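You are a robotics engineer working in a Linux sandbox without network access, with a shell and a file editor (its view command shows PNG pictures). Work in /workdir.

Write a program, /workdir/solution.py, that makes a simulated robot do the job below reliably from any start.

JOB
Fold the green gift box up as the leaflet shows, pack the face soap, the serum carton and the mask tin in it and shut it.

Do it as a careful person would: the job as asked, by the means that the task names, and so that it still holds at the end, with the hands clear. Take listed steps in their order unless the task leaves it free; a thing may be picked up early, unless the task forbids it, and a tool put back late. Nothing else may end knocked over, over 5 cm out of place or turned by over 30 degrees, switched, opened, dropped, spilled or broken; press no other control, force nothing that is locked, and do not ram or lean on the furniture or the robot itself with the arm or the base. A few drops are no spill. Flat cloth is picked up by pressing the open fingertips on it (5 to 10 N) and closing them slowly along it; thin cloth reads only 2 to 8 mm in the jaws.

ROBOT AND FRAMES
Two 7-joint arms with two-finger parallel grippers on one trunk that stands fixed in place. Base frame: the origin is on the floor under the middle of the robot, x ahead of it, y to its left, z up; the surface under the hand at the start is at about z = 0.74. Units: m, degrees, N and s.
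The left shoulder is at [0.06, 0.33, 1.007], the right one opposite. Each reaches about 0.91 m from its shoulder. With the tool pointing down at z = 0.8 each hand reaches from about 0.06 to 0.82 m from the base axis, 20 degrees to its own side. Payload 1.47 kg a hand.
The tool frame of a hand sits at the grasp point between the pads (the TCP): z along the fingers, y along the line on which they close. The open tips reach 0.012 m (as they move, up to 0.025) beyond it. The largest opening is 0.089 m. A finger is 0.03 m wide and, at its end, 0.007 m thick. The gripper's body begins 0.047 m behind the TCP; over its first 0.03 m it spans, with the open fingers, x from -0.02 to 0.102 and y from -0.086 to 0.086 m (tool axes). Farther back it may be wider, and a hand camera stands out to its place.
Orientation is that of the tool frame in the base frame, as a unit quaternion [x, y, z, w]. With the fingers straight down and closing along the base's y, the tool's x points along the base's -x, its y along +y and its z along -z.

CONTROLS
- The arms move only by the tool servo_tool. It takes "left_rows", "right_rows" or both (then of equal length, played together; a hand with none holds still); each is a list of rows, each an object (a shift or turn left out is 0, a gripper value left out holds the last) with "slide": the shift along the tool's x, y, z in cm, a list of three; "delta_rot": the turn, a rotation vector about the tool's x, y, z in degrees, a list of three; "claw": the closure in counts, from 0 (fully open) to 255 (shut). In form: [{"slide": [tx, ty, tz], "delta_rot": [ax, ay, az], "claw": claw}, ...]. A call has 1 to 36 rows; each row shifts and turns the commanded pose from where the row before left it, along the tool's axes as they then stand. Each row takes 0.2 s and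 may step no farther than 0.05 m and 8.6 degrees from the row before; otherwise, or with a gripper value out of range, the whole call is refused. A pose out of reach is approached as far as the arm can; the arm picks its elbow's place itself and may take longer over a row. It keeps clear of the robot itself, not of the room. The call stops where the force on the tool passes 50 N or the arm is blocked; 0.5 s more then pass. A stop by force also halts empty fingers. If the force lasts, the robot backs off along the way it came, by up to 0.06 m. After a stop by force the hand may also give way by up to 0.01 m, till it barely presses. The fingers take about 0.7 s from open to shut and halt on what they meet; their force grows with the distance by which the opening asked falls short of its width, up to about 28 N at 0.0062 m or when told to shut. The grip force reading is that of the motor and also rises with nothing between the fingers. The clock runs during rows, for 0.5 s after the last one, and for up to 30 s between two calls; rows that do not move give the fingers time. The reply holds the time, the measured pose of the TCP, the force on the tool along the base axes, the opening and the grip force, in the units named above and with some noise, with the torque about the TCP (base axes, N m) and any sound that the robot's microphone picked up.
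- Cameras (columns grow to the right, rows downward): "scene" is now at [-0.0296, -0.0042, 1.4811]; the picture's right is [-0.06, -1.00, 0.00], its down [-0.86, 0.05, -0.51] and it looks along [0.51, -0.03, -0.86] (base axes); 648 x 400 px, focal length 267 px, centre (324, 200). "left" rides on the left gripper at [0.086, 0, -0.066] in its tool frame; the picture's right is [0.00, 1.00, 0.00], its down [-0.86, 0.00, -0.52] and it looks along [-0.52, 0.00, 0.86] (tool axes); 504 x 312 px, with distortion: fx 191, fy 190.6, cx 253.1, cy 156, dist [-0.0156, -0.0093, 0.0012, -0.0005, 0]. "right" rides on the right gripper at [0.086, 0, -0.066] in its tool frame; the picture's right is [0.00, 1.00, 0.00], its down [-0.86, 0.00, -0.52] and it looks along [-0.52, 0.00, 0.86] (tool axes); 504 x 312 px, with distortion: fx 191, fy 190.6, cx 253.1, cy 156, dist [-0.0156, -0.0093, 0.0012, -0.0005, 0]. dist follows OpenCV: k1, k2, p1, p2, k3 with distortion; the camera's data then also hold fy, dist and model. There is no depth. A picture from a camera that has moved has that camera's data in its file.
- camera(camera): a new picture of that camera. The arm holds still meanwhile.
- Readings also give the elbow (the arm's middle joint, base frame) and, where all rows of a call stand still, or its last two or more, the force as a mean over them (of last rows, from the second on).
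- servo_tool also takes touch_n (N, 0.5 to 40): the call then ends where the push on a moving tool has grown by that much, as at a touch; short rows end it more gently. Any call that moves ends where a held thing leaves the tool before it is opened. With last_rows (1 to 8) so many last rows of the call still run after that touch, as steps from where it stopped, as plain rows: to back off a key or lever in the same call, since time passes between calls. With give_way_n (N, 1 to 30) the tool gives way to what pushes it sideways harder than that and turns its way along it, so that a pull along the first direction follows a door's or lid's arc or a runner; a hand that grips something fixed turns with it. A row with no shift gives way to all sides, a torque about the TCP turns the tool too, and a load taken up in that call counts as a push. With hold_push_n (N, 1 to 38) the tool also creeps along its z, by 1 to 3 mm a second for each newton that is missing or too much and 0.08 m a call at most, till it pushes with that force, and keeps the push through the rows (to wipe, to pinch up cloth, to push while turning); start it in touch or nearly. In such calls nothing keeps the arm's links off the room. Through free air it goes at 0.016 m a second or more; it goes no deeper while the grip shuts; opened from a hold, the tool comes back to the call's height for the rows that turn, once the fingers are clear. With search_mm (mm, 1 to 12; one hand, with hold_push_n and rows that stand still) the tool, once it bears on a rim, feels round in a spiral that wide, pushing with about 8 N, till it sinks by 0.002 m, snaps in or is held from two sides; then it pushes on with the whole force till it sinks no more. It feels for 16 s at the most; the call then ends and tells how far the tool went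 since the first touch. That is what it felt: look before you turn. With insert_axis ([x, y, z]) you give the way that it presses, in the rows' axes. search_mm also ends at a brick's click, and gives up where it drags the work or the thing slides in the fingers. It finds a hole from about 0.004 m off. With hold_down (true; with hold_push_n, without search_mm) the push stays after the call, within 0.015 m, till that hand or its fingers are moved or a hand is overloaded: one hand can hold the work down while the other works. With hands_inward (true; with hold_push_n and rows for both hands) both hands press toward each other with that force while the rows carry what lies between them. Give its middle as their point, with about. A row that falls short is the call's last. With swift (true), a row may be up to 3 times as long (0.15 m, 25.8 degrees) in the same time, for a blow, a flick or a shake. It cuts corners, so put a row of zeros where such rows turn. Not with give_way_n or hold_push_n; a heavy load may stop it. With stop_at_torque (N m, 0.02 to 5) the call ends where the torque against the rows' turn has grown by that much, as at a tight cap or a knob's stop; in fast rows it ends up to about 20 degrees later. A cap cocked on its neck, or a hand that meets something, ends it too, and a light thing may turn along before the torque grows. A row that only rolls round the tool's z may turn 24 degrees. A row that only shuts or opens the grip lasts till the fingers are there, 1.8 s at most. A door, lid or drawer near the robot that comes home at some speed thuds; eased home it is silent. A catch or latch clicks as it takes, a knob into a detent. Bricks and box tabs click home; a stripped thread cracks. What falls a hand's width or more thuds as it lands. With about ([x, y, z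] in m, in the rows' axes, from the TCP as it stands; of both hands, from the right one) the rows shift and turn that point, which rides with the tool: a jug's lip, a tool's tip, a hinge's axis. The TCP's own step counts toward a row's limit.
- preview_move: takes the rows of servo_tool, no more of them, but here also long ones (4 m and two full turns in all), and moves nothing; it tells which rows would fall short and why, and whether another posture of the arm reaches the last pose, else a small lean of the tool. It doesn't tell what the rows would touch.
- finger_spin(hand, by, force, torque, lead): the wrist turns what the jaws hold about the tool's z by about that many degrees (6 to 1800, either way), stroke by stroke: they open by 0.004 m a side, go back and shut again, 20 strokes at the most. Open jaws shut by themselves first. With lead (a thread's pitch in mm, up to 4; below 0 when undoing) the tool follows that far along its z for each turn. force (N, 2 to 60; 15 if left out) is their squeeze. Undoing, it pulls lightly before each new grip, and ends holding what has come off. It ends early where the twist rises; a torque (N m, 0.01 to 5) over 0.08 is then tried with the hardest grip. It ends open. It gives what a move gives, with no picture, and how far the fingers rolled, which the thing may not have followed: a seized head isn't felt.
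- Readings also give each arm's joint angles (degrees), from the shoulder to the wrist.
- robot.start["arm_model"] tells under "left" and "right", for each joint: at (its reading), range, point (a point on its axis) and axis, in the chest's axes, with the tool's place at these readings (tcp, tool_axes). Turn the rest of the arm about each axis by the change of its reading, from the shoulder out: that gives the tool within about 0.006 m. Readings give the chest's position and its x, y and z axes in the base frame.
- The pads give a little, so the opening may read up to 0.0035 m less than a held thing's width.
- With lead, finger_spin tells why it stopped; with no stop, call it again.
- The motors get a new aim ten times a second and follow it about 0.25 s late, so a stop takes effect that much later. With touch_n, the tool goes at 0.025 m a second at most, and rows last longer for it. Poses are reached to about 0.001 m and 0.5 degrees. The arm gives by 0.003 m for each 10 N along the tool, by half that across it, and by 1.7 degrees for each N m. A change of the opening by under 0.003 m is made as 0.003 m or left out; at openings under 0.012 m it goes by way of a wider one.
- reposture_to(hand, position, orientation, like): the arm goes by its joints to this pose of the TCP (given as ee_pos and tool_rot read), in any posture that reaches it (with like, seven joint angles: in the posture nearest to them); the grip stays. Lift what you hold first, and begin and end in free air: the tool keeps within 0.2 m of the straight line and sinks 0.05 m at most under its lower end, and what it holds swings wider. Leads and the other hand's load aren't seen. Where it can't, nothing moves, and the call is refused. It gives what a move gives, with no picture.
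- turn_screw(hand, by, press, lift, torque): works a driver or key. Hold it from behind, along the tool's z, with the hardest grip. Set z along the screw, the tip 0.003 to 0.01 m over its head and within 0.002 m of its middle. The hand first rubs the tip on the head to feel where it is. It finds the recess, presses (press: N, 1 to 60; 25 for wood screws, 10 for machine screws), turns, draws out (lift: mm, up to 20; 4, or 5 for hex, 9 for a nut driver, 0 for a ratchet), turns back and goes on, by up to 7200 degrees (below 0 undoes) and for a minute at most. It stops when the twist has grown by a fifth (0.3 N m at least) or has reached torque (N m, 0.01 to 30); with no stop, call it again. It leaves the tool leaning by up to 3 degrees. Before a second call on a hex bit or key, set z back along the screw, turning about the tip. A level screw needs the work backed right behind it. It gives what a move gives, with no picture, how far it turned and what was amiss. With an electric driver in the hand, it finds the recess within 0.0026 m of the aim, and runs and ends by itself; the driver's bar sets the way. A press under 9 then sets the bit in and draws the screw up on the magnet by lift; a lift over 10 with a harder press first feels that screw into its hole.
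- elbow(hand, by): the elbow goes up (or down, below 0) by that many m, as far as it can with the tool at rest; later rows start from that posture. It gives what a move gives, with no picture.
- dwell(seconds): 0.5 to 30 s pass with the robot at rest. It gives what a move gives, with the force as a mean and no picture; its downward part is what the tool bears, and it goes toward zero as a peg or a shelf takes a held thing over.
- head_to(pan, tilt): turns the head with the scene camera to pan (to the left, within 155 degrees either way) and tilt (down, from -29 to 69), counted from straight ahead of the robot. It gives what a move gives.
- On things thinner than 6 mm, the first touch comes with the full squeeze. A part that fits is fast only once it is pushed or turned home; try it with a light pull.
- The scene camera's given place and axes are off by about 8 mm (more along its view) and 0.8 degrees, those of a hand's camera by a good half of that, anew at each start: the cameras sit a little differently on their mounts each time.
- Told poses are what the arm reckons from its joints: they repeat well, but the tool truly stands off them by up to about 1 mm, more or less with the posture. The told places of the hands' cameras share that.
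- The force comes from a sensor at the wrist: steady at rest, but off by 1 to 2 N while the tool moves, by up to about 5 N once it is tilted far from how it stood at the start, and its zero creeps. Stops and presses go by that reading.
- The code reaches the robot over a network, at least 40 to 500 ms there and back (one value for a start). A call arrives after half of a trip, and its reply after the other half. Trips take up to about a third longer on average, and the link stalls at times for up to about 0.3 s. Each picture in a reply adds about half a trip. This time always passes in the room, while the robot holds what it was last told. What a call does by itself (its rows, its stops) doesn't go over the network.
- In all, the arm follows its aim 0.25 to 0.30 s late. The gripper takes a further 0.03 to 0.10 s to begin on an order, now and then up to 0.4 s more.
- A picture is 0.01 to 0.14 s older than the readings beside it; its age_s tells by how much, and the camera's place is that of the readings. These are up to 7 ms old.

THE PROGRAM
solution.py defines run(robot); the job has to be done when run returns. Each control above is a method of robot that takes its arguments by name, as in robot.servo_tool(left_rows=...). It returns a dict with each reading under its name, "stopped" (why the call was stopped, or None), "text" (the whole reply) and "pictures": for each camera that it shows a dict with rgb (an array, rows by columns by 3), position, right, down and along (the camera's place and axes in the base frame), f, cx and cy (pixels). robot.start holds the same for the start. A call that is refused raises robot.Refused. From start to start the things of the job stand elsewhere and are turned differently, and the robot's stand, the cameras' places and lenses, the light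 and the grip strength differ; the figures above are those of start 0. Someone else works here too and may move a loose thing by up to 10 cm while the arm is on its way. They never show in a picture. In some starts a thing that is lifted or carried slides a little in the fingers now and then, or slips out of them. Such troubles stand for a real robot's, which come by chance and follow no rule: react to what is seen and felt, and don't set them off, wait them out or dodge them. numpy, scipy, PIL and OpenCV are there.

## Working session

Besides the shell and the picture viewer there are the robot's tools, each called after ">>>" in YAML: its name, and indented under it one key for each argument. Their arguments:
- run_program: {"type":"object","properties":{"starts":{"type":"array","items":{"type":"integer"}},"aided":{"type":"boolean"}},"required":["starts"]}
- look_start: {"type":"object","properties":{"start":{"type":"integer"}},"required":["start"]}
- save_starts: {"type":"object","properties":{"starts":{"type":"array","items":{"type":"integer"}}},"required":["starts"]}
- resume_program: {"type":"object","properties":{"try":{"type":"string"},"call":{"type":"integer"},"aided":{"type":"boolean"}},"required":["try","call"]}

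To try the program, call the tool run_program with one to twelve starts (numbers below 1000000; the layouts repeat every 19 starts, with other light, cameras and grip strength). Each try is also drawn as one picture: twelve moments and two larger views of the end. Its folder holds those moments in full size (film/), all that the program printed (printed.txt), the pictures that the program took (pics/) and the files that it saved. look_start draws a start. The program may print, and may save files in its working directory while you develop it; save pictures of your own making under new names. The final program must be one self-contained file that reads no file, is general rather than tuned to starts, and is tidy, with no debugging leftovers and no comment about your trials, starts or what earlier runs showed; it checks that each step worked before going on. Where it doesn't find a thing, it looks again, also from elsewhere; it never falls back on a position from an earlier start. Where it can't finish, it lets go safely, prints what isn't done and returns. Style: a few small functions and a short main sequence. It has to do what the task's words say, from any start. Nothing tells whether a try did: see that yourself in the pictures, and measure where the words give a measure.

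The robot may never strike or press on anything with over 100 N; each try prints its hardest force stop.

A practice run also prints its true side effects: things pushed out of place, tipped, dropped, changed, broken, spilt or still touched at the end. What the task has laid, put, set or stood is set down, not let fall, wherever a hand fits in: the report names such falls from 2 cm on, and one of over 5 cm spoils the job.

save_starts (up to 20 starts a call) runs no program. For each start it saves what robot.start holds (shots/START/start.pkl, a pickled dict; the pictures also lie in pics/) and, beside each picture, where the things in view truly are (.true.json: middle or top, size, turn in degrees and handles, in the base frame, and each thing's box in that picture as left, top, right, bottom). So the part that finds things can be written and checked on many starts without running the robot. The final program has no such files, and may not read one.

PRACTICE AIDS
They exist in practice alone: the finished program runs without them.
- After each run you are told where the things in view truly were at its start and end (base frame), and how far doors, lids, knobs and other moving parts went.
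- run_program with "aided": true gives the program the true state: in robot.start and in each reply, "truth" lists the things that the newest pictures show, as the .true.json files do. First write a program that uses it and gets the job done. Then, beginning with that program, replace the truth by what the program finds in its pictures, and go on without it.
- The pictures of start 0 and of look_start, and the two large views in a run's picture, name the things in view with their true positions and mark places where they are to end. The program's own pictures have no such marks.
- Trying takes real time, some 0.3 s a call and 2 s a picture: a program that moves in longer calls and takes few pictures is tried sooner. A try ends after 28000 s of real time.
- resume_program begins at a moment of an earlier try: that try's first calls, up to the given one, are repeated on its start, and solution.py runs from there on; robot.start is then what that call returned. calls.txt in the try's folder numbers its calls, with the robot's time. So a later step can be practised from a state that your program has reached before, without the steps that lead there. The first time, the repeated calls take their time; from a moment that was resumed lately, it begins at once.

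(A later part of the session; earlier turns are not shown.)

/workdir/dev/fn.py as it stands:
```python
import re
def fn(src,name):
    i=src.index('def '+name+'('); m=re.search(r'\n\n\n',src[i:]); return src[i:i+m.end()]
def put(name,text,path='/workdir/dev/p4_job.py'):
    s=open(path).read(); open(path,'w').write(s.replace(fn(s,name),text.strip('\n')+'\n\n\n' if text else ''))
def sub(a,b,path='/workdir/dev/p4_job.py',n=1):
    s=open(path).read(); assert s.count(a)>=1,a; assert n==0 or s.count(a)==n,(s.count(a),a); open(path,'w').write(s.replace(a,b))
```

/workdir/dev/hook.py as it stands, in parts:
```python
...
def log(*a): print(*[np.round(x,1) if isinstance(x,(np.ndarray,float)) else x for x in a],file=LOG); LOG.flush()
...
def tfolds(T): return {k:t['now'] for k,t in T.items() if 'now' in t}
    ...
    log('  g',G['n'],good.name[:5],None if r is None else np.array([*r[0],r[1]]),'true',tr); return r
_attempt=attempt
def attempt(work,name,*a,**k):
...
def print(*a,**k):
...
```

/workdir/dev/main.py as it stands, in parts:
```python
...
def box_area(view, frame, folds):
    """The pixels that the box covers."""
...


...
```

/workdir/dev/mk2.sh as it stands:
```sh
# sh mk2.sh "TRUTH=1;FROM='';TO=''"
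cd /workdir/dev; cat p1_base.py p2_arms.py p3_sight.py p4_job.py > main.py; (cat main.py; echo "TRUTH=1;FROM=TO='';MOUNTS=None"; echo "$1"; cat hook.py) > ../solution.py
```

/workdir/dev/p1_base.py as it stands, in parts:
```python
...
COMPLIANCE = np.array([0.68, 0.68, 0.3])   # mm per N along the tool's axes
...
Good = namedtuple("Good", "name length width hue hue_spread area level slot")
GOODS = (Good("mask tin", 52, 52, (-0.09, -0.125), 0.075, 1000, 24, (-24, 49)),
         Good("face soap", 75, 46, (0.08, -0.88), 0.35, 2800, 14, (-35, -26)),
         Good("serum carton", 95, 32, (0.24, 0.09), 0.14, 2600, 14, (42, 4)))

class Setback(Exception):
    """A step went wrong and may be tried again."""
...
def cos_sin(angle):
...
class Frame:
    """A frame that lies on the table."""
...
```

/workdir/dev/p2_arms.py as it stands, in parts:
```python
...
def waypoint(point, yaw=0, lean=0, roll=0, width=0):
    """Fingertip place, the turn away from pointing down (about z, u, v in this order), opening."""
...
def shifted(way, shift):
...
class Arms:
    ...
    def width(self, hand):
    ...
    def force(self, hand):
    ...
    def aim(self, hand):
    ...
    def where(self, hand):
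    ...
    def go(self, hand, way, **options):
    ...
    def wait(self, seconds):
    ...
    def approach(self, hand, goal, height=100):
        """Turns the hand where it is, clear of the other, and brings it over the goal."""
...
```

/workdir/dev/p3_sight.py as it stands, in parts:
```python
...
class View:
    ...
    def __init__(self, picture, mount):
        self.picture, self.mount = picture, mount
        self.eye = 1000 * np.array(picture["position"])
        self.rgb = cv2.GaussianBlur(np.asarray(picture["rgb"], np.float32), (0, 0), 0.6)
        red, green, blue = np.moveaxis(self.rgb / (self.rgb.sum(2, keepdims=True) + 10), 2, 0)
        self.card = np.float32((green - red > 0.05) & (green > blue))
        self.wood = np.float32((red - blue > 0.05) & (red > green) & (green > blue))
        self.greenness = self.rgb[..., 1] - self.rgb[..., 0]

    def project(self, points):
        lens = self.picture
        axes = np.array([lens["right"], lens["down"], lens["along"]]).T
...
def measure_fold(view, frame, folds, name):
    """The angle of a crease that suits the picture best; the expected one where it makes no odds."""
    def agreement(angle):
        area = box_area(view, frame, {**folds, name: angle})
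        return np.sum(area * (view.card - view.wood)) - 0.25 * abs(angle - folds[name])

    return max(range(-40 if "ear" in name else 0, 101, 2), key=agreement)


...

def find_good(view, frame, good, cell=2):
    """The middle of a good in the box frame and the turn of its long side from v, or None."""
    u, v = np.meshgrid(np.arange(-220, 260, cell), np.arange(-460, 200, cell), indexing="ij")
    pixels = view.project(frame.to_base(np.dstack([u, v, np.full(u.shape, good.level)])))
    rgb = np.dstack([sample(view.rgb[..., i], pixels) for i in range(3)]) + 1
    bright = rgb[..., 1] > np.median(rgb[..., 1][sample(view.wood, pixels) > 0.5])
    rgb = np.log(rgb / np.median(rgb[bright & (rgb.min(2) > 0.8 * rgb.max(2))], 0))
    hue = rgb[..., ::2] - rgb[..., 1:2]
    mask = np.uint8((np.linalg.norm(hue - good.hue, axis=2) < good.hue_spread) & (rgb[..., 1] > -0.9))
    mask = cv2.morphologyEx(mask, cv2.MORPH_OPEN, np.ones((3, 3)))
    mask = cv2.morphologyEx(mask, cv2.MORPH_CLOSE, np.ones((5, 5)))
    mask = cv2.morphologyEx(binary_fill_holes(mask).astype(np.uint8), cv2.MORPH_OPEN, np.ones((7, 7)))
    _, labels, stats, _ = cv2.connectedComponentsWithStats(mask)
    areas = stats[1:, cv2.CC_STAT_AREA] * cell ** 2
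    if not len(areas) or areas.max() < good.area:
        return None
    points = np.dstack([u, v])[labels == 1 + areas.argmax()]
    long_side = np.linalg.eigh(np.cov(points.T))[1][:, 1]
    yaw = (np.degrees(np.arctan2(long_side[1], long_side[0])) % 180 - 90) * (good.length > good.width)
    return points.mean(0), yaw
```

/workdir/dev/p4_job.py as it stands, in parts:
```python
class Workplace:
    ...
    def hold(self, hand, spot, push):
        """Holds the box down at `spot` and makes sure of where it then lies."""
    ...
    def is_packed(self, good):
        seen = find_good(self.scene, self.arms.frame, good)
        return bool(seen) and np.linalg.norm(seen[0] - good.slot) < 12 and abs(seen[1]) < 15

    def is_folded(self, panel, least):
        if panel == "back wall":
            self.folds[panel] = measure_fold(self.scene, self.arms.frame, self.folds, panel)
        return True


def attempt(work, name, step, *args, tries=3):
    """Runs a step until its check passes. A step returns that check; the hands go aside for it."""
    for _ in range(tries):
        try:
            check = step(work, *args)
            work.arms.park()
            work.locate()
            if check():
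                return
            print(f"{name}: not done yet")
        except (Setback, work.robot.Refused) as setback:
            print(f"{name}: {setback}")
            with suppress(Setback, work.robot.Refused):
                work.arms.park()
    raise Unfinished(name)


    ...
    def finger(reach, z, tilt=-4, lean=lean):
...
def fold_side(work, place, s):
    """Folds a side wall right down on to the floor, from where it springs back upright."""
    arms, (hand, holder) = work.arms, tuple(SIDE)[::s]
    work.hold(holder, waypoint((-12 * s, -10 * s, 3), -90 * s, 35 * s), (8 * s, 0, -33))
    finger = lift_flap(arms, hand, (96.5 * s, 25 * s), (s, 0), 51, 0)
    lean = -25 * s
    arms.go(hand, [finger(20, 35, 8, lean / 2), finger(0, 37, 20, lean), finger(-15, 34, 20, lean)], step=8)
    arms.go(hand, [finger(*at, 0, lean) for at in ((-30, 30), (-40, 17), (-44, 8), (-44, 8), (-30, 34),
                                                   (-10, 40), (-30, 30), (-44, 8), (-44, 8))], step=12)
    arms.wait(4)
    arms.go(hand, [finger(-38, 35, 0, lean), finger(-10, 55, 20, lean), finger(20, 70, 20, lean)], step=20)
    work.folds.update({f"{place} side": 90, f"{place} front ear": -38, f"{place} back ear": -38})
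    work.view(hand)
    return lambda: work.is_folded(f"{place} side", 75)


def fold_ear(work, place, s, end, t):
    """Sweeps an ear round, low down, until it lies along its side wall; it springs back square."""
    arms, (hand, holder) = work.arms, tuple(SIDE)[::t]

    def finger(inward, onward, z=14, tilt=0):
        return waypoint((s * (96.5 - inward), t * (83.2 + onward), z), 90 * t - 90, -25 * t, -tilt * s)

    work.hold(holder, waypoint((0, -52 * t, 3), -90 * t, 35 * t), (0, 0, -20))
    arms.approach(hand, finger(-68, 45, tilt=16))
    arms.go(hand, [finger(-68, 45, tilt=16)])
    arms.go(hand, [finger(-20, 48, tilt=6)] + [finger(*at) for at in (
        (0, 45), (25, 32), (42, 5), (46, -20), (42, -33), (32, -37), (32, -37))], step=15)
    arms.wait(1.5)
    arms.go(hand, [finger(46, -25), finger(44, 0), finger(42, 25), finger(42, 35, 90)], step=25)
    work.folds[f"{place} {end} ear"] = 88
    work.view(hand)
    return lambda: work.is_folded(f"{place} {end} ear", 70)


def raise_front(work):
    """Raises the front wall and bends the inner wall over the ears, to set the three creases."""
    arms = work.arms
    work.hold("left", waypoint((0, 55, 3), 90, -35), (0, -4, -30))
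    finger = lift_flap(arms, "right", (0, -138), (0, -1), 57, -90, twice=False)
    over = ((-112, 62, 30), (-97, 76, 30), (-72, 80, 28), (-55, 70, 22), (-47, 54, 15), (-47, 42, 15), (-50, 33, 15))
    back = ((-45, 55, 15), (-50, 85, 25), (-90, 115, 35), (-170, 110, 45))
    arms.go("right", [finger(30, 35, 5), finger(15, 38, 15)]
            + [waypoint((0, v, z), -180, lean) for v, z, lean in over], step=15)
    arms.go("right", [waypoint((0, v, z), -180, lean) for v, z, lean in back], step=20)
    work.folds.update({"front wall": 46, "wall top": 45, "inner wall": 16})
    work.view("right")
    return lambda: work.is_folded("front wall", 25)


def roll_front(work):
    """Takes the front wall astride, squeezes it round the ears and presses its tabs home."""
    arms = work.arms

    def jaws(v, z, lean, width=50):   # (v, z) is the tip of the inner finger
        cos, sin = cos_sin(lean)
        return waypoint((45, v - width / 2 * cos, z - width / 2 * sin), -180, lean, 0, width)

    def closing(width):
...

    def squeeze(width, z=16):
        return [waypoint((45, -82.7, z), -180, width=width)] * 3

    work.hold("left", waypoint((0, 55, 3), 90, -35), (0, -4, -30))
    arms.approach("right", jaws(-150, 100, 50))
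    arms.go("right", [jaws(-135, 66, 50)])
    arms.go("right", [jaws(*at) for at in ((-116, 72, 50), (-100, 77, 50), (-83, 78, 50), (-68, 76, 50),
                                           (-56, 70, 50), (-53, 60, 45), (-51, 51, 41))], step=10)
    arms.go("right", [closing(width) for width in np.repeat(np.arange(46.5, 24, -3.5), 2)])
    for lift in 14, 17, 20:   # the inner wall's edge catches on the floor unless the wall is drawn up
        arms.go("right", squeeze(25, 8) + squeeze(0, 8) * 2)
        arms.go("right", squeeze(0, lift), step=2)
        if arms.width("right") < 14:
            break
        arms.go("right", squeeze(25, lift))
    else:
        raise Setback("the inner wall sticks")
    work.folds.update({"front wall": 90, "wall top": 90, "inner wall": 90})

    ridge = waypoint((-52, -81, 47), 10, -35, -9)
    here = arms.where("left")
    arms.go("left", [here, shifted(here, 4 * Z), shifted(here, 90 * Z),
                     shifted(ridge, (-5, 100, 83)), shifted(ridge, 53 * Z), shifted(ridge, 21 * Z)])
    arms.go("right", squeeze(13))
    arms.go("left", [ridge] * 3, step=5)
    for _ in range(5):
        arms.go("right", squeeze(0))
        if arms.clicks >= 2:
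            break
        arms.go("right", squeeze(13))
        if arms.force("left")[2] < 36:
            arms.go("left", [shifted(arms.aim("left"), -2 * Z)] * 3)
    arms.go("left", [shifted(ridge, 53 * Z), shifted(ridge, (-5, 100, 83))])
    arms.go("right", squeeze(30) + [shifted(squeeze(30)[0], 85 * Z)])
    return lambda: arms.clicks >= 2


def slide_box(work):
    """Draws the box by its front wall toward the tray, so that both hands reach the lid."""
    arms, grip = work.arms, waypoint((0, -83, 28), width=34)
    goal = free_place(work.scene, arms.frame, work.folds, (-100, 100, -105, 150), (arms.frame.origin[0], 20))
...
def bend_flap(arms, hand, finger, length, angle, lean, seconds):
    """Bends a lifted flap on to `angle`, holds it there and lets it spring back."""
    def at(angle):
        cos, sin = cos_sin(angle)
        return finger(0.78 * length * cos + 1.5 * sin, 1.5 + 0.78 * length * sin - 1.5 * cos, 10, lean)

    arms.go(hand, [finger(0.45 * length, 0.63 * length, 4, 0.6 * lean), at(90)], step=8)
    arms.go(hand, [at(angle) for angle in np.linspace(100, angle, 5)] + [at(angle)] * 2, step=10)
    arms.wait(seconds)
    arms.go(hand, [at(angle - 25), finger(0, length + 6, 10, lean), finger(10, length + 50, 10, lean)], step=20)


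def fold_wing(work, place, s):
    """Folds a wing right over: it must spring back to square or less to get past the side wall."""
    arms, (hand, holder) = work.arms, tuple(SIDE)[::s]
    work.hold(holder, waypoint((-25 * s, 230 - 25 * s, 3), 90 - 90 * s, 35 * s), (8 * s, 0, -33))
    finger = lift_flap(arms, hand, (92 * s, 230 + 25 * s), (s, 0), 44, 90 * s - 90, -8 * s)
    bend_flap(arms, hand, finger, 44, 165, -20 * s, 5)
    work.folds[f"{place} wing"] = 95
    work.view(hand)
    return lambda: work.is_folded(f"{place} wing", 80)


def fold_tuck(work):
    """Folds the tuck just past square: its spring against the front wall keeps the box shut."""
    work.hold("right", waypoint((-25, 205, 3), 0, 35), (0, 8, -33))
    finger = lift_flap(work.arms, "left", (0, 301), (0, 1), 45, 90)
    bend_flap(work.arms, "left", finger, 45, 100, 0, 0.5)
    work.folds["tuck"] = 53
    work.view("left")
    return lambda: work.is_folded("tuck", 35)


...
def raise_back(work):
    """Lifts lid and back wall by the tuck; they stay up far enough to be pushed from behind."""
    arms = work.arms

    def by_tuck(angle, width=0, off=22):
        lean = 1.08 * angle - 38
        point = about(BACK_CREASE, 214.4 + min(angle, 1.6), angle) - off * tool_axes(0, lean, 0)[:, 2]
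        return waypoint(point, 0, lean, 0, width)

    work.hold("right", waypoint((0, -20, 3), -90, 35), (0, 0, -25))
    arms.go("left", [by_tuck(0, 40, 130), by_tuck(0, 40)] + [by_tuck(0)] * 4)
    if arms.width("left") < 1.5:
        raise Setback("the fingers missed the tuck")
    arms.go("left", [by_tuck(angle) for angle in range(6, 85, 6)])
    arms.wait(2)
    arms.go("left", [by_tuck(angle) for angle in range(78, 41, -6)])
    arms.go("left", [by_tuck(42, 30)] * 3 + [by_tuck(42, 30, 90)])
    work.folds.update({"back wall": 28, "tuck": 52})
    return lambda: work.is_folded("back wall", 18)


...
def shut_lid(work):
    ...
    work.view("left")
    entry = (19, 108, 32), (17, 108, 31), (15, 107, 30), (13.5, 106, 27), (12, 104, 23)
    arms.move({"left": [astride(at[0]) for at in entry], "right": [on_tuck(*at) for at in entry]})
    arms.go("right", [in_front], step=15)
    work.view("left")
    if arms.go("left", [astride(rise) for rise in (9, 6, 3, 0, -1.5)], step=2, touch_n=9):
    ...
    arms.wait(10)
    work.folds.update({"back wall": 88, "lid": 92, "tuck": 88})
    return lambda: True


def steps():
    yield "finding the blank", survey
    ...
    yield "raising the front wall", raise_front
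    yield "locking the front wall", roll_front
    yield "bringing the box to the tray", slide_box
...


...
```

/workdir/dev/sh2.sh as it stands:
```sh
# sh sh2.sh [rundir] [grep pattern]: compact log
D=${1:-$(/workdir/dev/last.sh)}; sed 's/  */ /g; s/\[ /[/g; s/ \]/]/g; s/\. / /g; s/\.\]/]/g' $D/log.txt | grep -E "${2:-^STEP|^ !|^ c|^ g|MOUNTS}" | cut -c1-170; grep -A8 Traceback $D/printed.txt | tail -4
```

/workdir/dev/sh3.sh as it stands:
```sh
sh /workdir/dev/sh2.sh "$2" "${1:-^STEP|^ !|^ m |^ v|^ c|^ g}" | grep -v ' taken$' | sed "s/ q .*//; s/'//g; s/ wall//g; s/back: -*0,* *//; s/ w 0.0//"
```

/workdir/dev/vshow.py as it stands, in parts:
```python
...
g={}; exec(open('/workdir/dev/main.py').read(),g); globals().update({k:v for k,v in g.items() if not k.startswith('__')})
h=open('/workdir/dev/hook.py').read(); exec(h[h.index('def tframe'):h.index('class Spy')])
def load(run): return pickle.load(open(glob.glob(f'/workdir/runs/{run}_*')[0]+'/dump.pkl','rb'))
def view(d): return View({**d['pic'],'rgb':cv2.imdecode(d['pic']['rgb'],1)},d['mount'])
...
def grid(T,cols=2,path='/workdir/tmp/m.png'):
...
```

```bash
cd /workdir/dev; cat > meas3.py <<'E'
from vshow import *
from itertools import groupby
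def region(v,fr,before,after,k):
    return (box_area(v,fr,before)>0)&(cv2.dilate(box_area(v,fr,after),np.ones((k,k)))==0)
T=[]
for r in sys.argv[1:]:
    D=pickle.load(open(f'/workdir/runs/{r}/dump.pkl','rb')); out=[]
    for st,ds in groupby(D,key=lambda d:d['step']):
        ds=list(ds)
        if not st.startswith(('folding','raising the f')): continue
        d=[d for d in ds if d['cam']!='scene'][-1]; v=view(d); fr=Frame(*d['frame'])
        R=region(v,fr,ds[0]['folds'],d['folds'],13)
        out.append(''.join(w[0] for w in st.split()[2:])+' %d/%d'%(v.card[R].sum(),v.wood[R].sum()))
        if r==sys.argv[1] and ('ear' in st.split() or 'wing' in st or 'tuck' in st or 'far side' in st):
            im=np.ascontiguousarray(v.picture['rgb'][...,::-1]); cv2.drawContours(im,cv2.findContours(R.astype(np.uint8),cv2.RETR_LIST,cv2.CHAIN_APPROX_NONE)[0],-1,(0,0,255),1); T.append(cv2.resize(im,None,fx=.7,fy=.7,interpolation=cv2.INTER_AREA))
    print(r[4:],' | '.join(out))
grid(T,4)
E
python3 meas3.py 057_start10 057_start14 057_start17
```

```text
start10 ns 0/6996 | fs 0/8612 | nbe 0/313 | fbe 272/855 | nfe 0/667 | ffe 0/94 | fw 0/13206 | nw 0/2375 | fw 0/2409 | t 0/0
start14 ns 0/7849 | fs 7/11247 | nbe 0/550 | fbe 178/1004 | nfe 13/890 | ffe 0/327 | fw 0/14357 | nw 0/2887 | fw 0/2919 | t 0/0
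start17 ns 0/9088 | fs 0/8972 | nbe 0/256 | fbe 0/1239 | nfe 0/1049 | ffe 0/428 | fw 0/16491 | nw 0/3174 | fw 0/2328 | t 0/0
```

View /workdir/tmp/m.png

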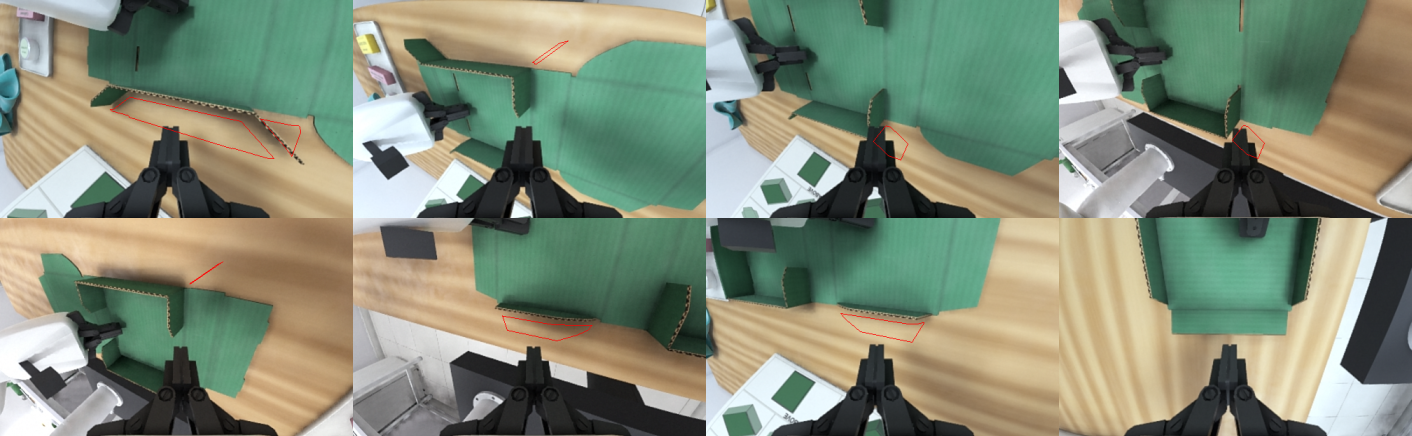

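```bash
cd /workdir/dev; for r in 057_start14 057_start17; do sh sh3.sh '' /workdir/runs/$r | awk '/STEP locking/,/STEP bringing/' | cut -c1-130 | tail -n +9 | head -22; echo; done
```

```text
 c 218 true [434 281 5.1] err [0.8 0.1 0.1] 
 m 219 R [45.9 -166.4 100.7] e [0.9 -0.3 0.7] F [1.1 -1.6 0.5] w 50.5
 m 220 R [44.7 -151.1 47.6] e [-0.2 0 0.7] F [0.7 -1.2 0.3] w 50.5
 m 221 R [44.7 -69.2 36.2] e [-0.2 0.6 1.5] F [-0.4 -1.7 2.6] w 50.8
 m 222 R [44.8 -74.7 24.6] e [0 0 0] F [0.2 0.9 3.1] w 25.7
 m 223 L [0.5 56.5 11.1] e [4 1.2 11.1] F [-1.9 3.5 30.3]
 m 223 R [44.9 -74.8 23.7] e [-0.1 1.2 2.4] F [0.3 1 5.1] w 26.0
 m 224 R [45.5 -81.7 11.1] e [0.5 1 3.1] F [0.6 1.7 5.8] w 12.1
 m 225 R [45 -83.2 10.2] e [0.1 -0.4 -3.8] F [2.7 2.4 -2.1] w 9.3
 m 226 L [-52.2 -81.7 67.4] e [-0.1 -0.6 -0.6] F [0 1.1 -0.2]
 m 227 R [45.4 -82.7 15.7] e [0.5 0.1 -0.3] F [0.9 -0.5 0.9] w 13.3
 m 228 L [-49.9 -80.5 57.1] e [0 0 0] F [-0.5 1.5 3.2]
 m 229 L [-49.9 -81.3 56.2] e [2 -0 9.1] F [-0.3 3.9 23.9]
 m 229 R [45.4 -83.5 14.7] e [0.5 -0.8 -1.3] F [0.8 -1.4 0.8] w 12.1
 m 230 R [45.2 -84 15.3] e [0.3 -1.3 -0.7] F [1.4 -2.8 1] w 9.6
 ! 231 heard: click, click
 m 231 R [44.7 -84.2 15.5] e [-0.3 -1.4 -0.5] F [0.8 -0.5 1] w 12.4
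 m 232 L [-49.7 -81.3 55.2] e [2.2 -0.1 10] F [-0.7 4.2 26.5]
 m 233 R [44.7 -84.6 16] e [-0.2 -1.9 -0] F [0.1 -3.2 2.7] w 9.6
 m 234 L [-57.4 17.9 129.5] e [-0.5 -1.3 -0.4] F [-0.4 1.1 -0.1]
 m 235 R [45.4 -83.7 99.9] e [0.5 -1 -1.1] F [1 -0.4 0.5] w 29.5
 m 236 L [-15.6 209.9 220.7] e [0.1 -1.4 0.4] F [-0 0.7 -0.3]

 m 195 L [0.1 56.9 11] e [3.8 3.4 9.9] F [-0.1 2 30.5]
 c 196 true [360 236 -1.7] err [1.5 -0.3 -0] 
 m 197 R [44.4 -166 101] e [-0.6 0 1] F [-0.6 0.2 -0.8] w 50.4
 m 198 R [45 -151.2 47.6] e [-0.1 -0.1 0.8] F [-0.4 -0.1 -0.8] w 50.4
 m 199 R [44.6 -70 36.4] e [-0.3 -0.1 1.8] F [-0.5 -0 1.2] w 50.8
 m 200 R [44.4 -75.7 24] e [0 0 0] F [0.5 0.2 1] w 25.6
 m 201 L [0.2 56.9 10.7] e [3.9 3.2 9.6] F [-0.6 2.3 33.3]
 m 201 R [45 -75.5 23.2] e [-0.1 0.7 1.8] F [-1.1 -0.6 3.9] w 25.6
 m 202 R [44.7 -83.7 9.6] e [-0.4 -0.8 1.6] F [-1.9 -2.8 5.2] w 9.2
 m 203 R [44.8 -83.6 11.5] e [-0.3 -0.7 -2.5] F [-0.6 -1 -5.3] w 9.2
 m 204 L [-52.8 -81.9 67.6] e [-0.8 -0.9 -0.4] F [-0.2 -1 0.5]
 m 205 R [45.7 -82.1 15.9] e [0.6 0.6 -0.1] F [0.4 0.3 -0.2] w 13.2
 m 206 L [-50.6 -80.1 54.3] e [1.4 1.2 7.1] F [-5.7 3.3 31.1]
 m 207 R [45.8 -83.6 16.6] e [0.7 -0.9 0.6] F [0.2 -5 1.2] w 9.6
 ! 208 heard: click, click
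 m 208 R [45.3 -82.6 16] e [0.2 0.1 -0] F [0.6 -0.1 0] w 13.2
 m 209 L [-50.1 -80.3 51.6] e [1.9 1.1 6.4] F [-3.8 2 29.1]
 m 210 R [45.3 -83.8 16.3] e [0.4 -1.1 0.3] F [-1.9 -5.3 3.2] w 9.6
 m 211 L [-57.4 19.5 128.5] e [-0.5 0.5 -1.5] F [0.1 -0.7 0.6]
 m 212 R [45.4 -82.2 101] e [0.4 0.5 0] F [0.6 0 -0.2] w 30.4
 m 213 L [30.8 255.7 219.1] e [0.1 0.3 -1.1] F [-0.2 -0.8 0.4]
 m 213 R [182.5 -459.6 209.8] e [-0 0.7 -0.4] F [0.7 0.1 0.3] w 30.4
```

```bash
cd /workdir/dev; python3 - <<'E'
from fn import *
P1,P2,P3=['/workdir/dev/'+n for n in ('p1_base.py','p2_arms.py','p3_sight.py')]
sub('''GOODS = (Good("mask tin", 52, 52, (-0.09, -0.125), 0.075, 1000, 24, (-24, 49)),
         Good("face soap", 75, 46, (0.08, -0.88), 0.35, 2800, 14, (-35, -26)),
         Good("serum carton", 95, 32, (0.24, 0.09), 0.14, 2600, 14, (42, 4)))''','''GOODS = (Good("face soap", 75, 46, (0.08, -0.88), 0.35, 2800, 14, (-35, -26)),
         Good("serum carton", 95, 32, (0.24, 0.09), 0.14, 2600, 14, (42, 4)),
         Good("mask tin", 52, 52, (-0.09, -0.125), 0.075, 1000, 24, (-28, 49)))''',P1)
sub('''        self.card = np.float32((green - red > 0.05) & (green > blue))
        self.wood = np.float32((red - blue > 0.05) & (red > green) & (green > blue))
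        self.greenness = self.rgb[..., 1] - self.rgb[..., 0]
''','''        self.greenness = self.rgb[..., 1] - self.rgb[..., 0]
        self.card = np.float32((green - red > 0.05) & (green > blue) & (self.greenness > 10))
        self.wood = np.float32((red - blue > 0.05) & (red > green) & (green > blue))
''',P3)
sub('''    return max(range(-40 if "ear" in name else 0, 101, 2), key=agreement)
''','''    return max(range(0, 101, 2), key=agreement)


def left_behind(view, frame, before, after, margin):
    """Above zero if a third of the place that a fold should have cleared still shows card."""
    cleared = box_area(view, frame, before) > cv2.dilate(box_area(view, frame, after), np.ones((margin, margin)))
    return np.sum((2 * view.card - view.wood)[cleared]) - 2
''',P3)
sub('''

def find_good''','''
def find_good''',P3) if '\n\n\n\ndef find_good' in open(P3).read() else None
sub('''    def is_folded(self, panel, least):
        if panel == "back wall":
            self.folds[panel] = measure_fold(self.scene, self.arms.frame, self.folds, panel)
        return True
''','''    def expect(self, hand, folds):
        """Notes new folds and returns their check, by the hand's camera now and the head's later."""
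        before, self.folds = self.folds, {**self.folds, **folds}
        close = left_behind(self.view(hand), self.arms.frame, before, self.folds, 11)
        return lambda: close + left_behind(self.scene, self.arms.frame, before, self.folds, 3) <= 0

    def measure(self, panel):
        self.folds = {**self.folds, panel: measure_fold(self.scene, self.arms.frame, self.folds, panel)}
        return self.folds[panel]
''')
sub('''    work.folds.update({f"{place} side": 90, f"{place} front ear": -38, f"{place} back ear": -38})
    work.view(hand)
    return lambda: work.is_folded(f"{place} side", 75)
''','''    return work.expect(hand, {f"{place} side": 90, f"{place} front ear": -38, f"{place} back ear": -38})
''')
sub('''    work.folds[f"{place} {end} ear"] = 88
    work.view(hand)
    return lambda: work.is_folded(f"{place} {end} ear", 70)
''','''    return work.expect(hand, {f"{place} {end} ear": 88})
''')
sub('''    work.folds.update({"front wall": 46, "wall top": 45, "inner wall": 16})
    work.view("right")
    return lambda: work.is_folded("front wall", 25)
''','''    return work.expect("right", {"front wall": 46, "wall top": 15, "inner wall": 48})
''')
sub('''    work.folds[f"{place} wing"] = 95
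    work.view(hand)
    return lambda: work.is_folded(f"{place} wing", 80)
''','''    return work.expect(hand, {f"{place} wing": 95})
''')
sub('''    work.folds["tuck"] = 53
    work.view("left")
    return lambda: work.is_folded("tuck", 35)
''','''    return work.expect("left", {"tuck": 53})
''')
sub('''    arms.wait(seconds)
    arms.go(hand, [at(angle - 25), finger(0, length + 6, 10, lean), finger(10, length + 50, 10, lean)], step=20)
''','''    arms.wait(seconds)
    loaded = arms.force(hand)
    arms.go(hand, [at(angle - 25), finger(0, length + 6, 10, lean)] + [finger(10, length + 50, 10, lean)] * 3, step=20)
    if np.linalg.norm(loaded - arms.force(hand)) < 1.5:
        raise Setback("the flap's spring was not felt")
''')
sub('''    work.view("left")
''','',n=2)
sub('''    work.folds.update({"back wall": 88, "lid": 92, "tuck": 88})
    return lambda: True
''','''    work.folds = {**work.folds, "back wall": 88, "lid": 92, "tuck": 88}
    return lambda: work.measure("lid") > 85
''')
sub('''    work.folds.update({"back wall": 28, "tuck": 52})
    return lambda: work.is_folded("back wall", 18)
''','''    work.folds = {**work.folds, "back wall": 30}
    return lambda: work.measure("back wall") > 18
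''')
sub('''    work.folds.update({"front wall": 90, "wall top": 90, "inner wall": 90})
''','''    work.folds = {**work.folds, "front wall": 90, "wall top": 90, "inner wall": 90}
''')
sub('''    for _ in range(5):
        arms.go("right", squeeze(0))
        if arms.clicks >= 2:
            break
        arms.go("right", squeeze(13))
        if arms.force("left")[2] < 36:
            arms.go("left", [shifted(arms.aim("left"), -2 * Z)] * 3)
''','''    for _ in range(6):   # under the press, the inner wall creeps down with each squeeze
        arms.go("right", squeeze(0) * 2 + squeeze(13))
        arms.go("left", [shifted(arms.aim("left"), Z * min(0, arms.force("left")[2] - 36) * COMPLIANCE[2])] * 3)
''')
E
grep MOUNTS ../runs/057_start14/log.txt | sed 's/MOUNTS //; s/ z .*//' > m14.txt; sh mk2.sh "TRUTH=0;FROM='locking';TO='bringing';MOUNTS=$(cat m14.txt)"; grep -n "STEP locking" ../runs/057_start14/log.txt; sed -n 208,212p ../runs/057_start14/calls.txt | cut -c1-150
```

```text
244:STEP locking the front wall 210
208 392.9 s reposture_to
209 393.8 s reposture_to
210 393.9 s camera
211 398.7 s servo_tool
212 398.8 s camera
```

>>> resume_program:
  try: "057_start14"
  call: 210
  aided: true

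```text
start 14: the program ran to its end; ended at 473 s after 39 calls; force stops 0; side effects: none; picture: runs/059_start14/film.png
truly, at the start (base frame, m): green gift box middle [0.45, 0.279, 0.741], turned 15.0 degrees; face soap middle [0.336, -0.047, 0.754], turned -95.0 degrees; green gift box inside top [0.449, 0.28, 0.743], turned 15.0 degrees; serum carton middle [0.42, -0.063, 0.755], turned -106.0 degrees; mask tin middle [0.503, -0.08, 0.754], turned -101.0 degrees; white goods tray middle [0.42, -0.063, 0.745], turned -101.0 degrees; green gift box left side middle [0.332, 0.246, 0.741], turned to 0.0 degrees (shut 90.0, open 0.0); green gift box left back ear middle [0.302, 0.354, 0.741], turned to 0.0 degrees (shut 90.0, open 0.0); green gift box back wall middle [0.42, 0.387, 0.741], turned to -0.0 degrees (shut 90.0, open 0.0); green gift box left front ear middle [0.362, 0.138, 0.741], turned to -0.0 degrees (shut 90.0, open 0.0); green gift box front wall middle [0.479, 0.171, 0.741], turned to -0.0 degrees (shut 90.0, open 0.0); green gift box wall top middle [0.487, 0.143, 0.741], turned to -0.0 degrees (shut 90.0, open 0.0); green gift box inner wall middle [0.495, 0.115, 0.741], turned to -0.0 degrees (shut 90.0, open 0.0); green gift box right side middle [0.567, 0.311, 0.741], turned to 0.0 degrees (shut 90.0, open 0.0); green gift box left lid wing middle [0.282, 0.463, 0.741], turned to 0.0 degrees (shut 90.0, open 0.0); green gift box right back ear middle [0.537, 0.419, 0.741], turned to 0.0 degrees (shut 90.0, open 0.0)
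truly, at the end (base frame, m): green gift box middle [0.432, 0.279, 0.742], turned 6.0 degrees; face soap middle [0.336, -0.047, 0.754], turned -95.0 degrees; green gift box inside top [0.432, 0.28, 0.743], turned 6.0 degrees; serum carton middle [0.42, -0.063, 0.755], turned -106.0 degrees; mask tin middle [0.503, -0.08, 0.754], turned -101.0 degrees; green gift box lid middle [0.409, 0.497, 0.741], turned to 0.0 degrees (shut 90.0, open 0.0); towel middle [0.672, -0.288, 0.761], its own corners [[0.583, -0.257, 0.743], [0.706, -0.332, 0.743], [0.816, -0.308, 0.743], [0.59, -0.22, 0.743]], 26% lying open; green gift box left back ear middle [0.356, 0.355, 0.767], turned to 87.6 degrees (shut 90.0, open 0.0); green gift box lid flap middle [0.398, 0.599, 0.742], turned to 0.2 degrees (shut 90.0, open 0.0); green gift box left lid wing middle [0.297, 0.488, 0.742], turned to 0.4 degrees (shut 90.0, open 0.0); green gift box back wall middle [0.42, 0.39, 0.742], turned to -0.0 degrees (shut 90.0, open 0.0); green gift box right back ear middle [0.491, 0.37, 0.767], turned to 88.4 degrees (shut 90.0, open 0.0); green gift box right lid wing middle [0.52, 0.512, 0.742], turned to 0.2 degrees (shut 90.0, open 0.0); white goods tray middle [0.42, -0.063, 0.745], turned -101.0 degrees; green gift box left side middle [0.336, 0.268, 0.767], turned to 89.8 degrees (shut 90.0, open 0.0); green gift box right side middle [0.528, 0.289, 0.767], turned to 89.8 degrees (shut 90.0, open 0.0)
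truly, parts that move: green gift box left side turns from 90 (shut) to 0 (open) degrees: 0 at the start, 0 to 159.5 on the way, 89.8 at the end; green gift box left back ear turns from 90 (shut) to 0 (open) degrees: 0 at the start, -73.7 to 158 on the way, 87.6 at the end; green gift box back wall turns from 90 (shut) to 0 (open) degrees: -0 at the start, -1.5 to 0.6 on the way, -0 at the end; green gift box left front ear turns from 90 (shut) to 0 (open) degrees: -0 at the start, -68.2 to 157.1 on the way, 89.6 at the end; green gift box front wall turns from 90 (shut) to 0 (open) degrees: -0 at the start, -0 to 90.6 on the way, 89.5 at the end; green gift box wall top turns from 90 (shut) to 0 (open) degrees: -0 at the start, -0 to 95 on the way, 93.2 at the end; green gift box inner wall turns from 90 (shut) to 0 (open) degrees: -0 at the start, -0 to 134.8 on the way, 86 at the end; green gift box right side turns from 90 (shut) to 0 (open) degrees: 0 at the start, 0 to 159 on the way, 89.8 at the end
```

```bash
cd /workdir/dev; sh sh3.sh '' | awk '/STEP locking/,0' | cut -c1-130 | tail -n 28
```

```text
 m 15 R [42.9 -74.6 26.1] e [0 0 0] F [0.5 1 3.1] w 26.0
 m 16 L [-0 57.4 10.8] e [4.4 1.8 12.9] F [-3.3 3.6 35.3]
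 m 16 R [44.5 -75.2 22.2] e [-0.4 0.9 0.9] F [-0.9 2.1 4.7] w 26.4
 m 17 R [45.7 -82.2 9.5] e [0.6 0.6 1.5] F [-0.2 1.2 5.1] w 11.2
 m 18 R [45.5 -83.9 8.8] e [0.4 -1 -5.2] F [3.2 4.4 -2.6] w 9.3
 m 19 L [-51.8 -80.9 67.1] e [0.2 0.2 -0.9] F [0.1 1.1 -0.4]
 m 20 R [45.6 -83.1 14.6] e [0.6 -0.2 -1.4] F [0.9 -0.6 1] w 12.7
 m 21 L [-49.7 -81.3 55.7] e [2.2 0.1 8.4] F [-1.6 3.3 23.4]
 ! 22 heard: click, click
 m 22 R [45.1 -83 14.7] e [0.1 -0.2 -1.3] F [0.8 -0.5 0.8] w 12.4
 m 23 L [-49.8 -81.5 53.7] e [2.1 -0.1 10.9] F [-1 4.7 28.5]
 m 24 R [44.9 -83.3 14.9] e [-0.1 -0.6 -1.1] F [0.9 -1.4 1.4] w 12.7
 m 25 L [-49.9 -81.5 53.1] e [2 0 12.4] F [-0.5 4.2 32.5]
 m 26 R [45.5 -83.3 14.1] e [0.5 -0.6 -1.9] F [0.9 -1.8 -0.1] w 12.7
 m 27 L [-49.7 -81.9 53] e [2.2 -0.3 13.1] F [-1.5 5.1 35.6]
 m 28 R [45 -83.4 14.5] e [0 -0.8 -1.5] F [0.8 -0.9 1.2] w 12.7
 m 29 L [-49.7 -82 52.9] e [2.2 -0.4 13.1] F [-1.3 4.9 35.5]
 m 30 R [45.6 -83.4 14.5] e [0.6 -0.9 -1.5] F [0.7 -1.1 1.1] w 12.7
 m 31 L [-49.6 -82.1 52.9] e [2.2 -0.5 13.3] F [-1.1 4.5 35.5]
 m 32 R [44.9 -83.4 14.8] e [-0.1 -0.8 -1.2] F [0.5 -0.8 0.6] w 12.7
 m 33 L [-49.6 -82.1 52.9] e [2.2 -0.5 13.5] F [-0.9 4.3 35.2]
 m 34 L [-56.2 19.3 129.1] e [0.7 0.3 -0.9] F [-0.1 1.3 -0.7]
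 m 35 R [45.6 -83.6 98.1] e [0.6 -0.9 -2.9] F [0.4 -0.6 0.2] w 29.5
 m 36 L [-15.5 212.2 218.8] e [0.1 0.5 -1.2] F [0.2 0.7 -0.3]
 m 36 R [47.6 -516.9 209] e [0 0.2 -1] F [0.6 -0.5 1] w 29.5
 m 37 L [-15.1 212.2 220] e [0.5 0.4 0] F [0.3 0.8 -0.4]
 m 38 R [47.7 -517 210.3] e [0 0.1 0.2] F [0.5 -0.4 0.8] w 29.5
 c 39 true [432 279 6.3] err [0.2 0.4 -0.3] {near side: 90, far side: 90}
```

```bash
cd /workdir/dev; python3 - <<'E'
from fn import *
sub('''        return lambda: close + left_behind(self.scene, self.arms.frame, before, self.folds, 3) <= 0
''','''
        def check():
            failed = close + left_behind(self.scene, self.arms.frame, before, self.folds, 3) > 0
            if failed:
                self.folds = before
            return not failed

        return check
''')
sub('''        self.folds = {**self.folds, panel: measure_fold(self.scene, self.arms.frame, self.folds, panel)}
''','''        self.folds[panel] = measure_fold(self.scene, self.arms.frame, self.folds, panel)
''')
sub('''work.folds = {**work.folds, "back wall": 88, "lid": 92, "tuck": 88}''','''work.folds.update({"back wall": 88, "lid": 92, "tuck": 88})''')
sub('''work.folds = {**work.folds, "back wall": 30}''','''work.folds["back wall"] = 30''')
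sub('''    arms.go("left", [by_tuck(0, 40, 130), by_tuck(0, 40)] + [by_tuck(0)] * 4)
''','''    start = min(work.folds.get("back wall", 0), 30)
    arms.go("left", [by_tuck(start, 40, 130), by_tuck(start, 40)] + [by_tuck(start)] * 4)
''')
sub("for angle in range(6, 85, 6)])","for angle in np.linspace(start, 84, 15)[1:]])")
put('roll_front','''
def squeeze(width, z=16):
    """The right hand's jaws, upright astride the front wall."""
    return [waypoint((45, -82.7, z), -180, width=width)] * 3


def roll_front(arms):
    """Takes the front wall astride and squeezes it round the ears."""
    def jaws(v, z, lean, width=50):   # (v, z) is the tip of the inner finger
        cos, sin = cos_sin(lean)
        return waypoint((45, v - width / 2 * cos, z - width / 2 * sin), -180, lean, 0, width)

    def closing(width):
        lean = np.interp(width, [18, 22.4, 28.5, 37.3, 47.4], [0, 10, 20, 30, 40])
        cos, sin = cos_sin(lean)
        return jaws(-88.5 + width * cos, 18 + width * sin, lean, width)

    arms.approach("right", jaws(-150, 100, 50))
    arms.go("right", [jaws(-135, 66, 50)])
    arms.go("right", [jaws(*at) for at in ((-116, 72, 50), (-100, 77, 50), (-83, 78, 50), (-68, 76, 50),
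                                           (-56, 70, 50), (-53, 60, 45), (-51, 51, 41))], step=10)
    arms.go("right", [closing(width) for width in np.repeat(np.arange(46.5, 24, -3.5), 2)])
    for lift in 14, 17, 20:   # the inner wall's edge catches on the floor unless the wall is drawn up
        arms.go("right", squeeze(25, 8) + squeeze(0, 8) * 2)
        arms.go("right", squeeze(0, lift), step=2)
        if arms.width("right") < 14:
            return
        arms.go("right", squeeze(25, lift))
    raise Setback("the inner wall sticks")


def press_tabs(arms):
    """The left hand bears on the wall's top; the tabs creep home as the right one squeezes and eases."""
    ridge, here = waypoint((-52, -81, 47), 10, -35, -9), arms.where("left")
    arms.go("left", [here, shifted(here, 4 * Z), shifted(here, 90 * Z),
                     shifted(ridge, (-5, 100, 83)), shifted(ridge, 53 * Z), shifted(ridge, 21 * Z)])
    arms.go("right", squeeze(13))
    arms.go("left", [ridge] * 3, step=3)
    for turns in range(7):
        arms.go("right", squeeze(0) * 2 + squeeze(13))
        if arms.clicks >= 2 and turns >= 3:
            break
        missing = max(0, 35 - arms.force("left")[2])
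        arms.go("left", [shifted(arms.aim("left"), -Z * min(4, missing * COMPLIANCE[2]))] * 3)
    arms.go("left", [shifted(ridge, 53 * Z), shifted(ridge, (-5, 100, 83))])
    arms.go("right", squeeze(30) + [shifted(squeeze(30)[0], 85 * Z)])


def lock_front(work):
    """Rolls the front wall over the ears and locks it: each of its two tabs clicks."""
    if work.arms.clicks < 2:
        work.hold("left", waypoint((0, 55, 3), 90, -35), (0, -4, -30))
        roll_front(work.arms)
        press_tabs(work.arms)
    work.folds.update({"front wall": 90, "wall top": 90, "inner wall": 90})
    return lambda: work.arms.clicks >= 2
''')
sub('"locking the front wall", roll_front','"locking the front wall", lock_front')
sub("np.linalg.norm(seen[0] - good.slot) < 12","np.linalg.norm(seen[0] - good.slot) < 14")
sub('''def attempt(work, name, step, *args, tries=3):''','''def attempt(work, name, step, *args, tries=4):''')
H='/workdir/dev/hook.py'
sub('''_attempt=attempt''','''_lb=left_behind
def left_behind(v,fr,b,a,m):
    r=_lb(v,fr,b,a,m); G['lb']=G.get('lb',[])+[int(r)]
    if m==3: log('  k',G['n'],G.pop('lb'))
    return r
_mf=measure_fold
def measure_fold(v,fr,f,name):
    r=_mf(v,fr,f,name); log('  k',G['n'],name,r,'true',tfolds(G['T']).get(name)); return r
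_attempt=attempt''',H)
E
sh mk2.sh "TRUTH=0;FROM='shutting';MOUNTS=$(cat m0.txt)"; tail -3 ../runs/054_start0/calls.txt; grep -E "STEP|PRINT" ../runs/054_start0/log.txt | tail; tail -4 ../runs/054_start0/log.txt | cut -c1-200
```

```text
361 778.8 s reposture_to
362 779.8 s reposture_to
363 779.9 s camera
STEP packing the mask tin 2
STEP packing the face soap 16
STEP packing the serum carton 30
STEP shutting the lid 44
   m 68 R [ 114.7 -290.2  210.2] e [-0.2  0.   0.2] F [ 0.3  0.7 -0.5] w 0.0 q -19 2 31 113 -1 64 -77
   m 69 L [ 20.9 435.2 220.1] e [-0.3 -0.3  0.1] F [-0.1  0.3 -0.2] w 0.0 q -115 72 115 122 -46 95 -153
   m 70 R [ 114.6 -290.2  210. ] e [-0.3  0.   0. ] F [ 0.3  0.8 -0.8] w 0.0 q -19 2 31 113 -1 64 -76
  c 71 true [401.   51.    1.7] err [ 1.2 -2.4  0.2] {'lid': 54, 'tuck': 16}
```

>>> resume_program:
  try: "054_start0"
  call: 363
  aided: true

```text
start 0: the program ran to its end; ended at 927 s after 69 calls; force stops 1, the hardest at 63 N; side effects: gb tray was pushed out of place; picture: runs/060_start0/film.png
truly, at the start (base frame, m): green gift box middle [0.404, 0.169, 0.741], turned 0.0 degrees; face soap middle [0.313, -0.203, 0.754], turned -78.0 degrees; green gift box inside top [0.404, 0.171, 0.743], turned 0.0 degrees; serum carton middle [0.398, -0.194, 0.755], turned -89.0 degrees; mask tin middle [0.482, -0.184, 0.754], turned -84.0 degrees; gift box leaflet middle [0.73, 0.128, 0.873], turned -95.0 degrees; green gift box right side middle [0.526, 0.168, 0.741], turned to 0.0 degrees (shut 90.0, open 0.0); green gift box right back ear middle [0.527, 0.28, 0.741], turned to 0.0 degrees (shut 90.0, open 0.0); green gift box right front ear middle [0.525, 0.056, 0.741], turned to -0.0 degrees (shut 90.0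, open 0.0); green gift box back wall middle [0.405, 0.281, 0.741], turned to -0.0 degrees (shut 90.0, open 0.0); white goods tray middle [0.398, -0.194, 0.745], turned -84.0 degrees; green gift box right lid wing middle [0.518, 0.391, 0.741], turned to 0.0 degrees (shut 90.0, open 0.0); green gift box front wall middle [0.403, 0.057, 0.741], turned to -0.0 degrees (shut 90.0, open 0.0); green gift box lid middle [0.406, 0.388, 0.741], turned to 0.0 degrees (shut 90.0, open 0.0); green gift box wall top middle [0.403, 0.028, 0.741], turned to -0.0 degrees (shut 90.0, open 0.0); towel middle [0.622, -0.438, 0.761], its own corners [[0.533, -0.406, 0.743], [0.656, -0.481, 0.743], [0.767, -0.458, 0.743], [0.54, -0.37, 0.743]], 26% lying open
truly, at the end (base frame, m): green gift box middle [0.42, -0.145, 0.741], turned 1.0 degrees; face soap middle [0.385, -0.164, 0.753], turned -88.0 degrees; green gift box inside top [0.42, -0.143, 0.743], turned 1.0 degrees; serum carton middle [0.463, -0.136, 0.754], turned -88.0 degrees; mask tin middle [0.4, -0.097, 0.753], turned -78.0 degrees; green gift box lid flap middle [0.419, -0.083, 0.955], turned to 23.8 degrees (shut 90.0, open 0.0); green gift box right lid wing middle [0.511, -0.066, 0.858], turned to 87.2 degrees (shut 90.0, open 0.0); green gift box wall top middle [0.422, -0.228, 0.793], turned to 89.2 degrees (shut 90.0, open 0.0); green gift box right side middle [0.517, -0.142, 0.767], turned to 89.7 degrees (shut 90.0, open 0.0); green gift box inner wall middle [0.422, -0.224, 0.768], turned to 90.0 degrees (shut 90.0, open 0.0); green gift box lid middle [0.418, -0.048, 0.86], turned to 53.9 degrees (shut 90.0, open 0.0); green gift box left front ear middle [0.356, -0.23, 0.766], turned to 89.6 degrees (shut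 90.0, open 0.0); green gift box right back ear middle [0.486, -0.059, 0.767], turned to 88.3 degrees (shut 90.0, open 0.0); white goods tray middle [0.403, -0.314, 0.745], turned -89.0 degrees; green gift box left lid wing middle [0.328, -0.07, 0.858], turned to 94.6 degrees (shut 90.0, open 0.0); green gift box left side middle [0.324, -0.147, 0.767], turned to 91.5 degrees (shut 90.0, open 0.0)
truly, parts that move: green gift box right side turns from 90 (shut) to 0 (open) degrees: 0 at the start, 0 to 90 on the way, 89.7 at the end; green gift box right back ear turns from 90 (shut) to 0 (open) degrees: 0 at the start, 0 to 116.5 on the way, 88.3 at the end; green gift box right front ear turns from 90 (shut) to 0 (open) degrees: -0 at the start, -0 to -0 on the way, -0 at the end; green gift box back wall turns from 90 (shut) to 0 (open) degrees: -0 at the start, -0 to 90.5 on the way, 80.6 at the end; green gift box right lid wing turns from 90 (shut) to 0 (open) degrees: 0 at the start, 0 to 93.7 on the way, 87.2 at the end; green gift box front wall turns from 90 (shut) to 0 (open) degrees: -0 at the start, -0 to 90.6 on the way, 89.4 at the end; green gift box lid turns from 90 (shut) to 0 (open) degrees: 0 at the start, -0.9 to 88.9 on the way, 53.9 at the end; green gift box wall top turns from 90 (shut) to 0 (open) degrees: -0 at the start, -0 to 90.8 on the way, 89.2 at the end
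shutting the lid: the tuck has not gone in
shutting the lid: the box has moved
shutting the lid: stopped in row 8 (left hand): the force on the tool passed its limit at 63 N (the readings are from after the stop); the commanded pose is now the measured one
shutting the lid: the tuck has not gone in
Not done: shutting the lid, and all that follows it.
```

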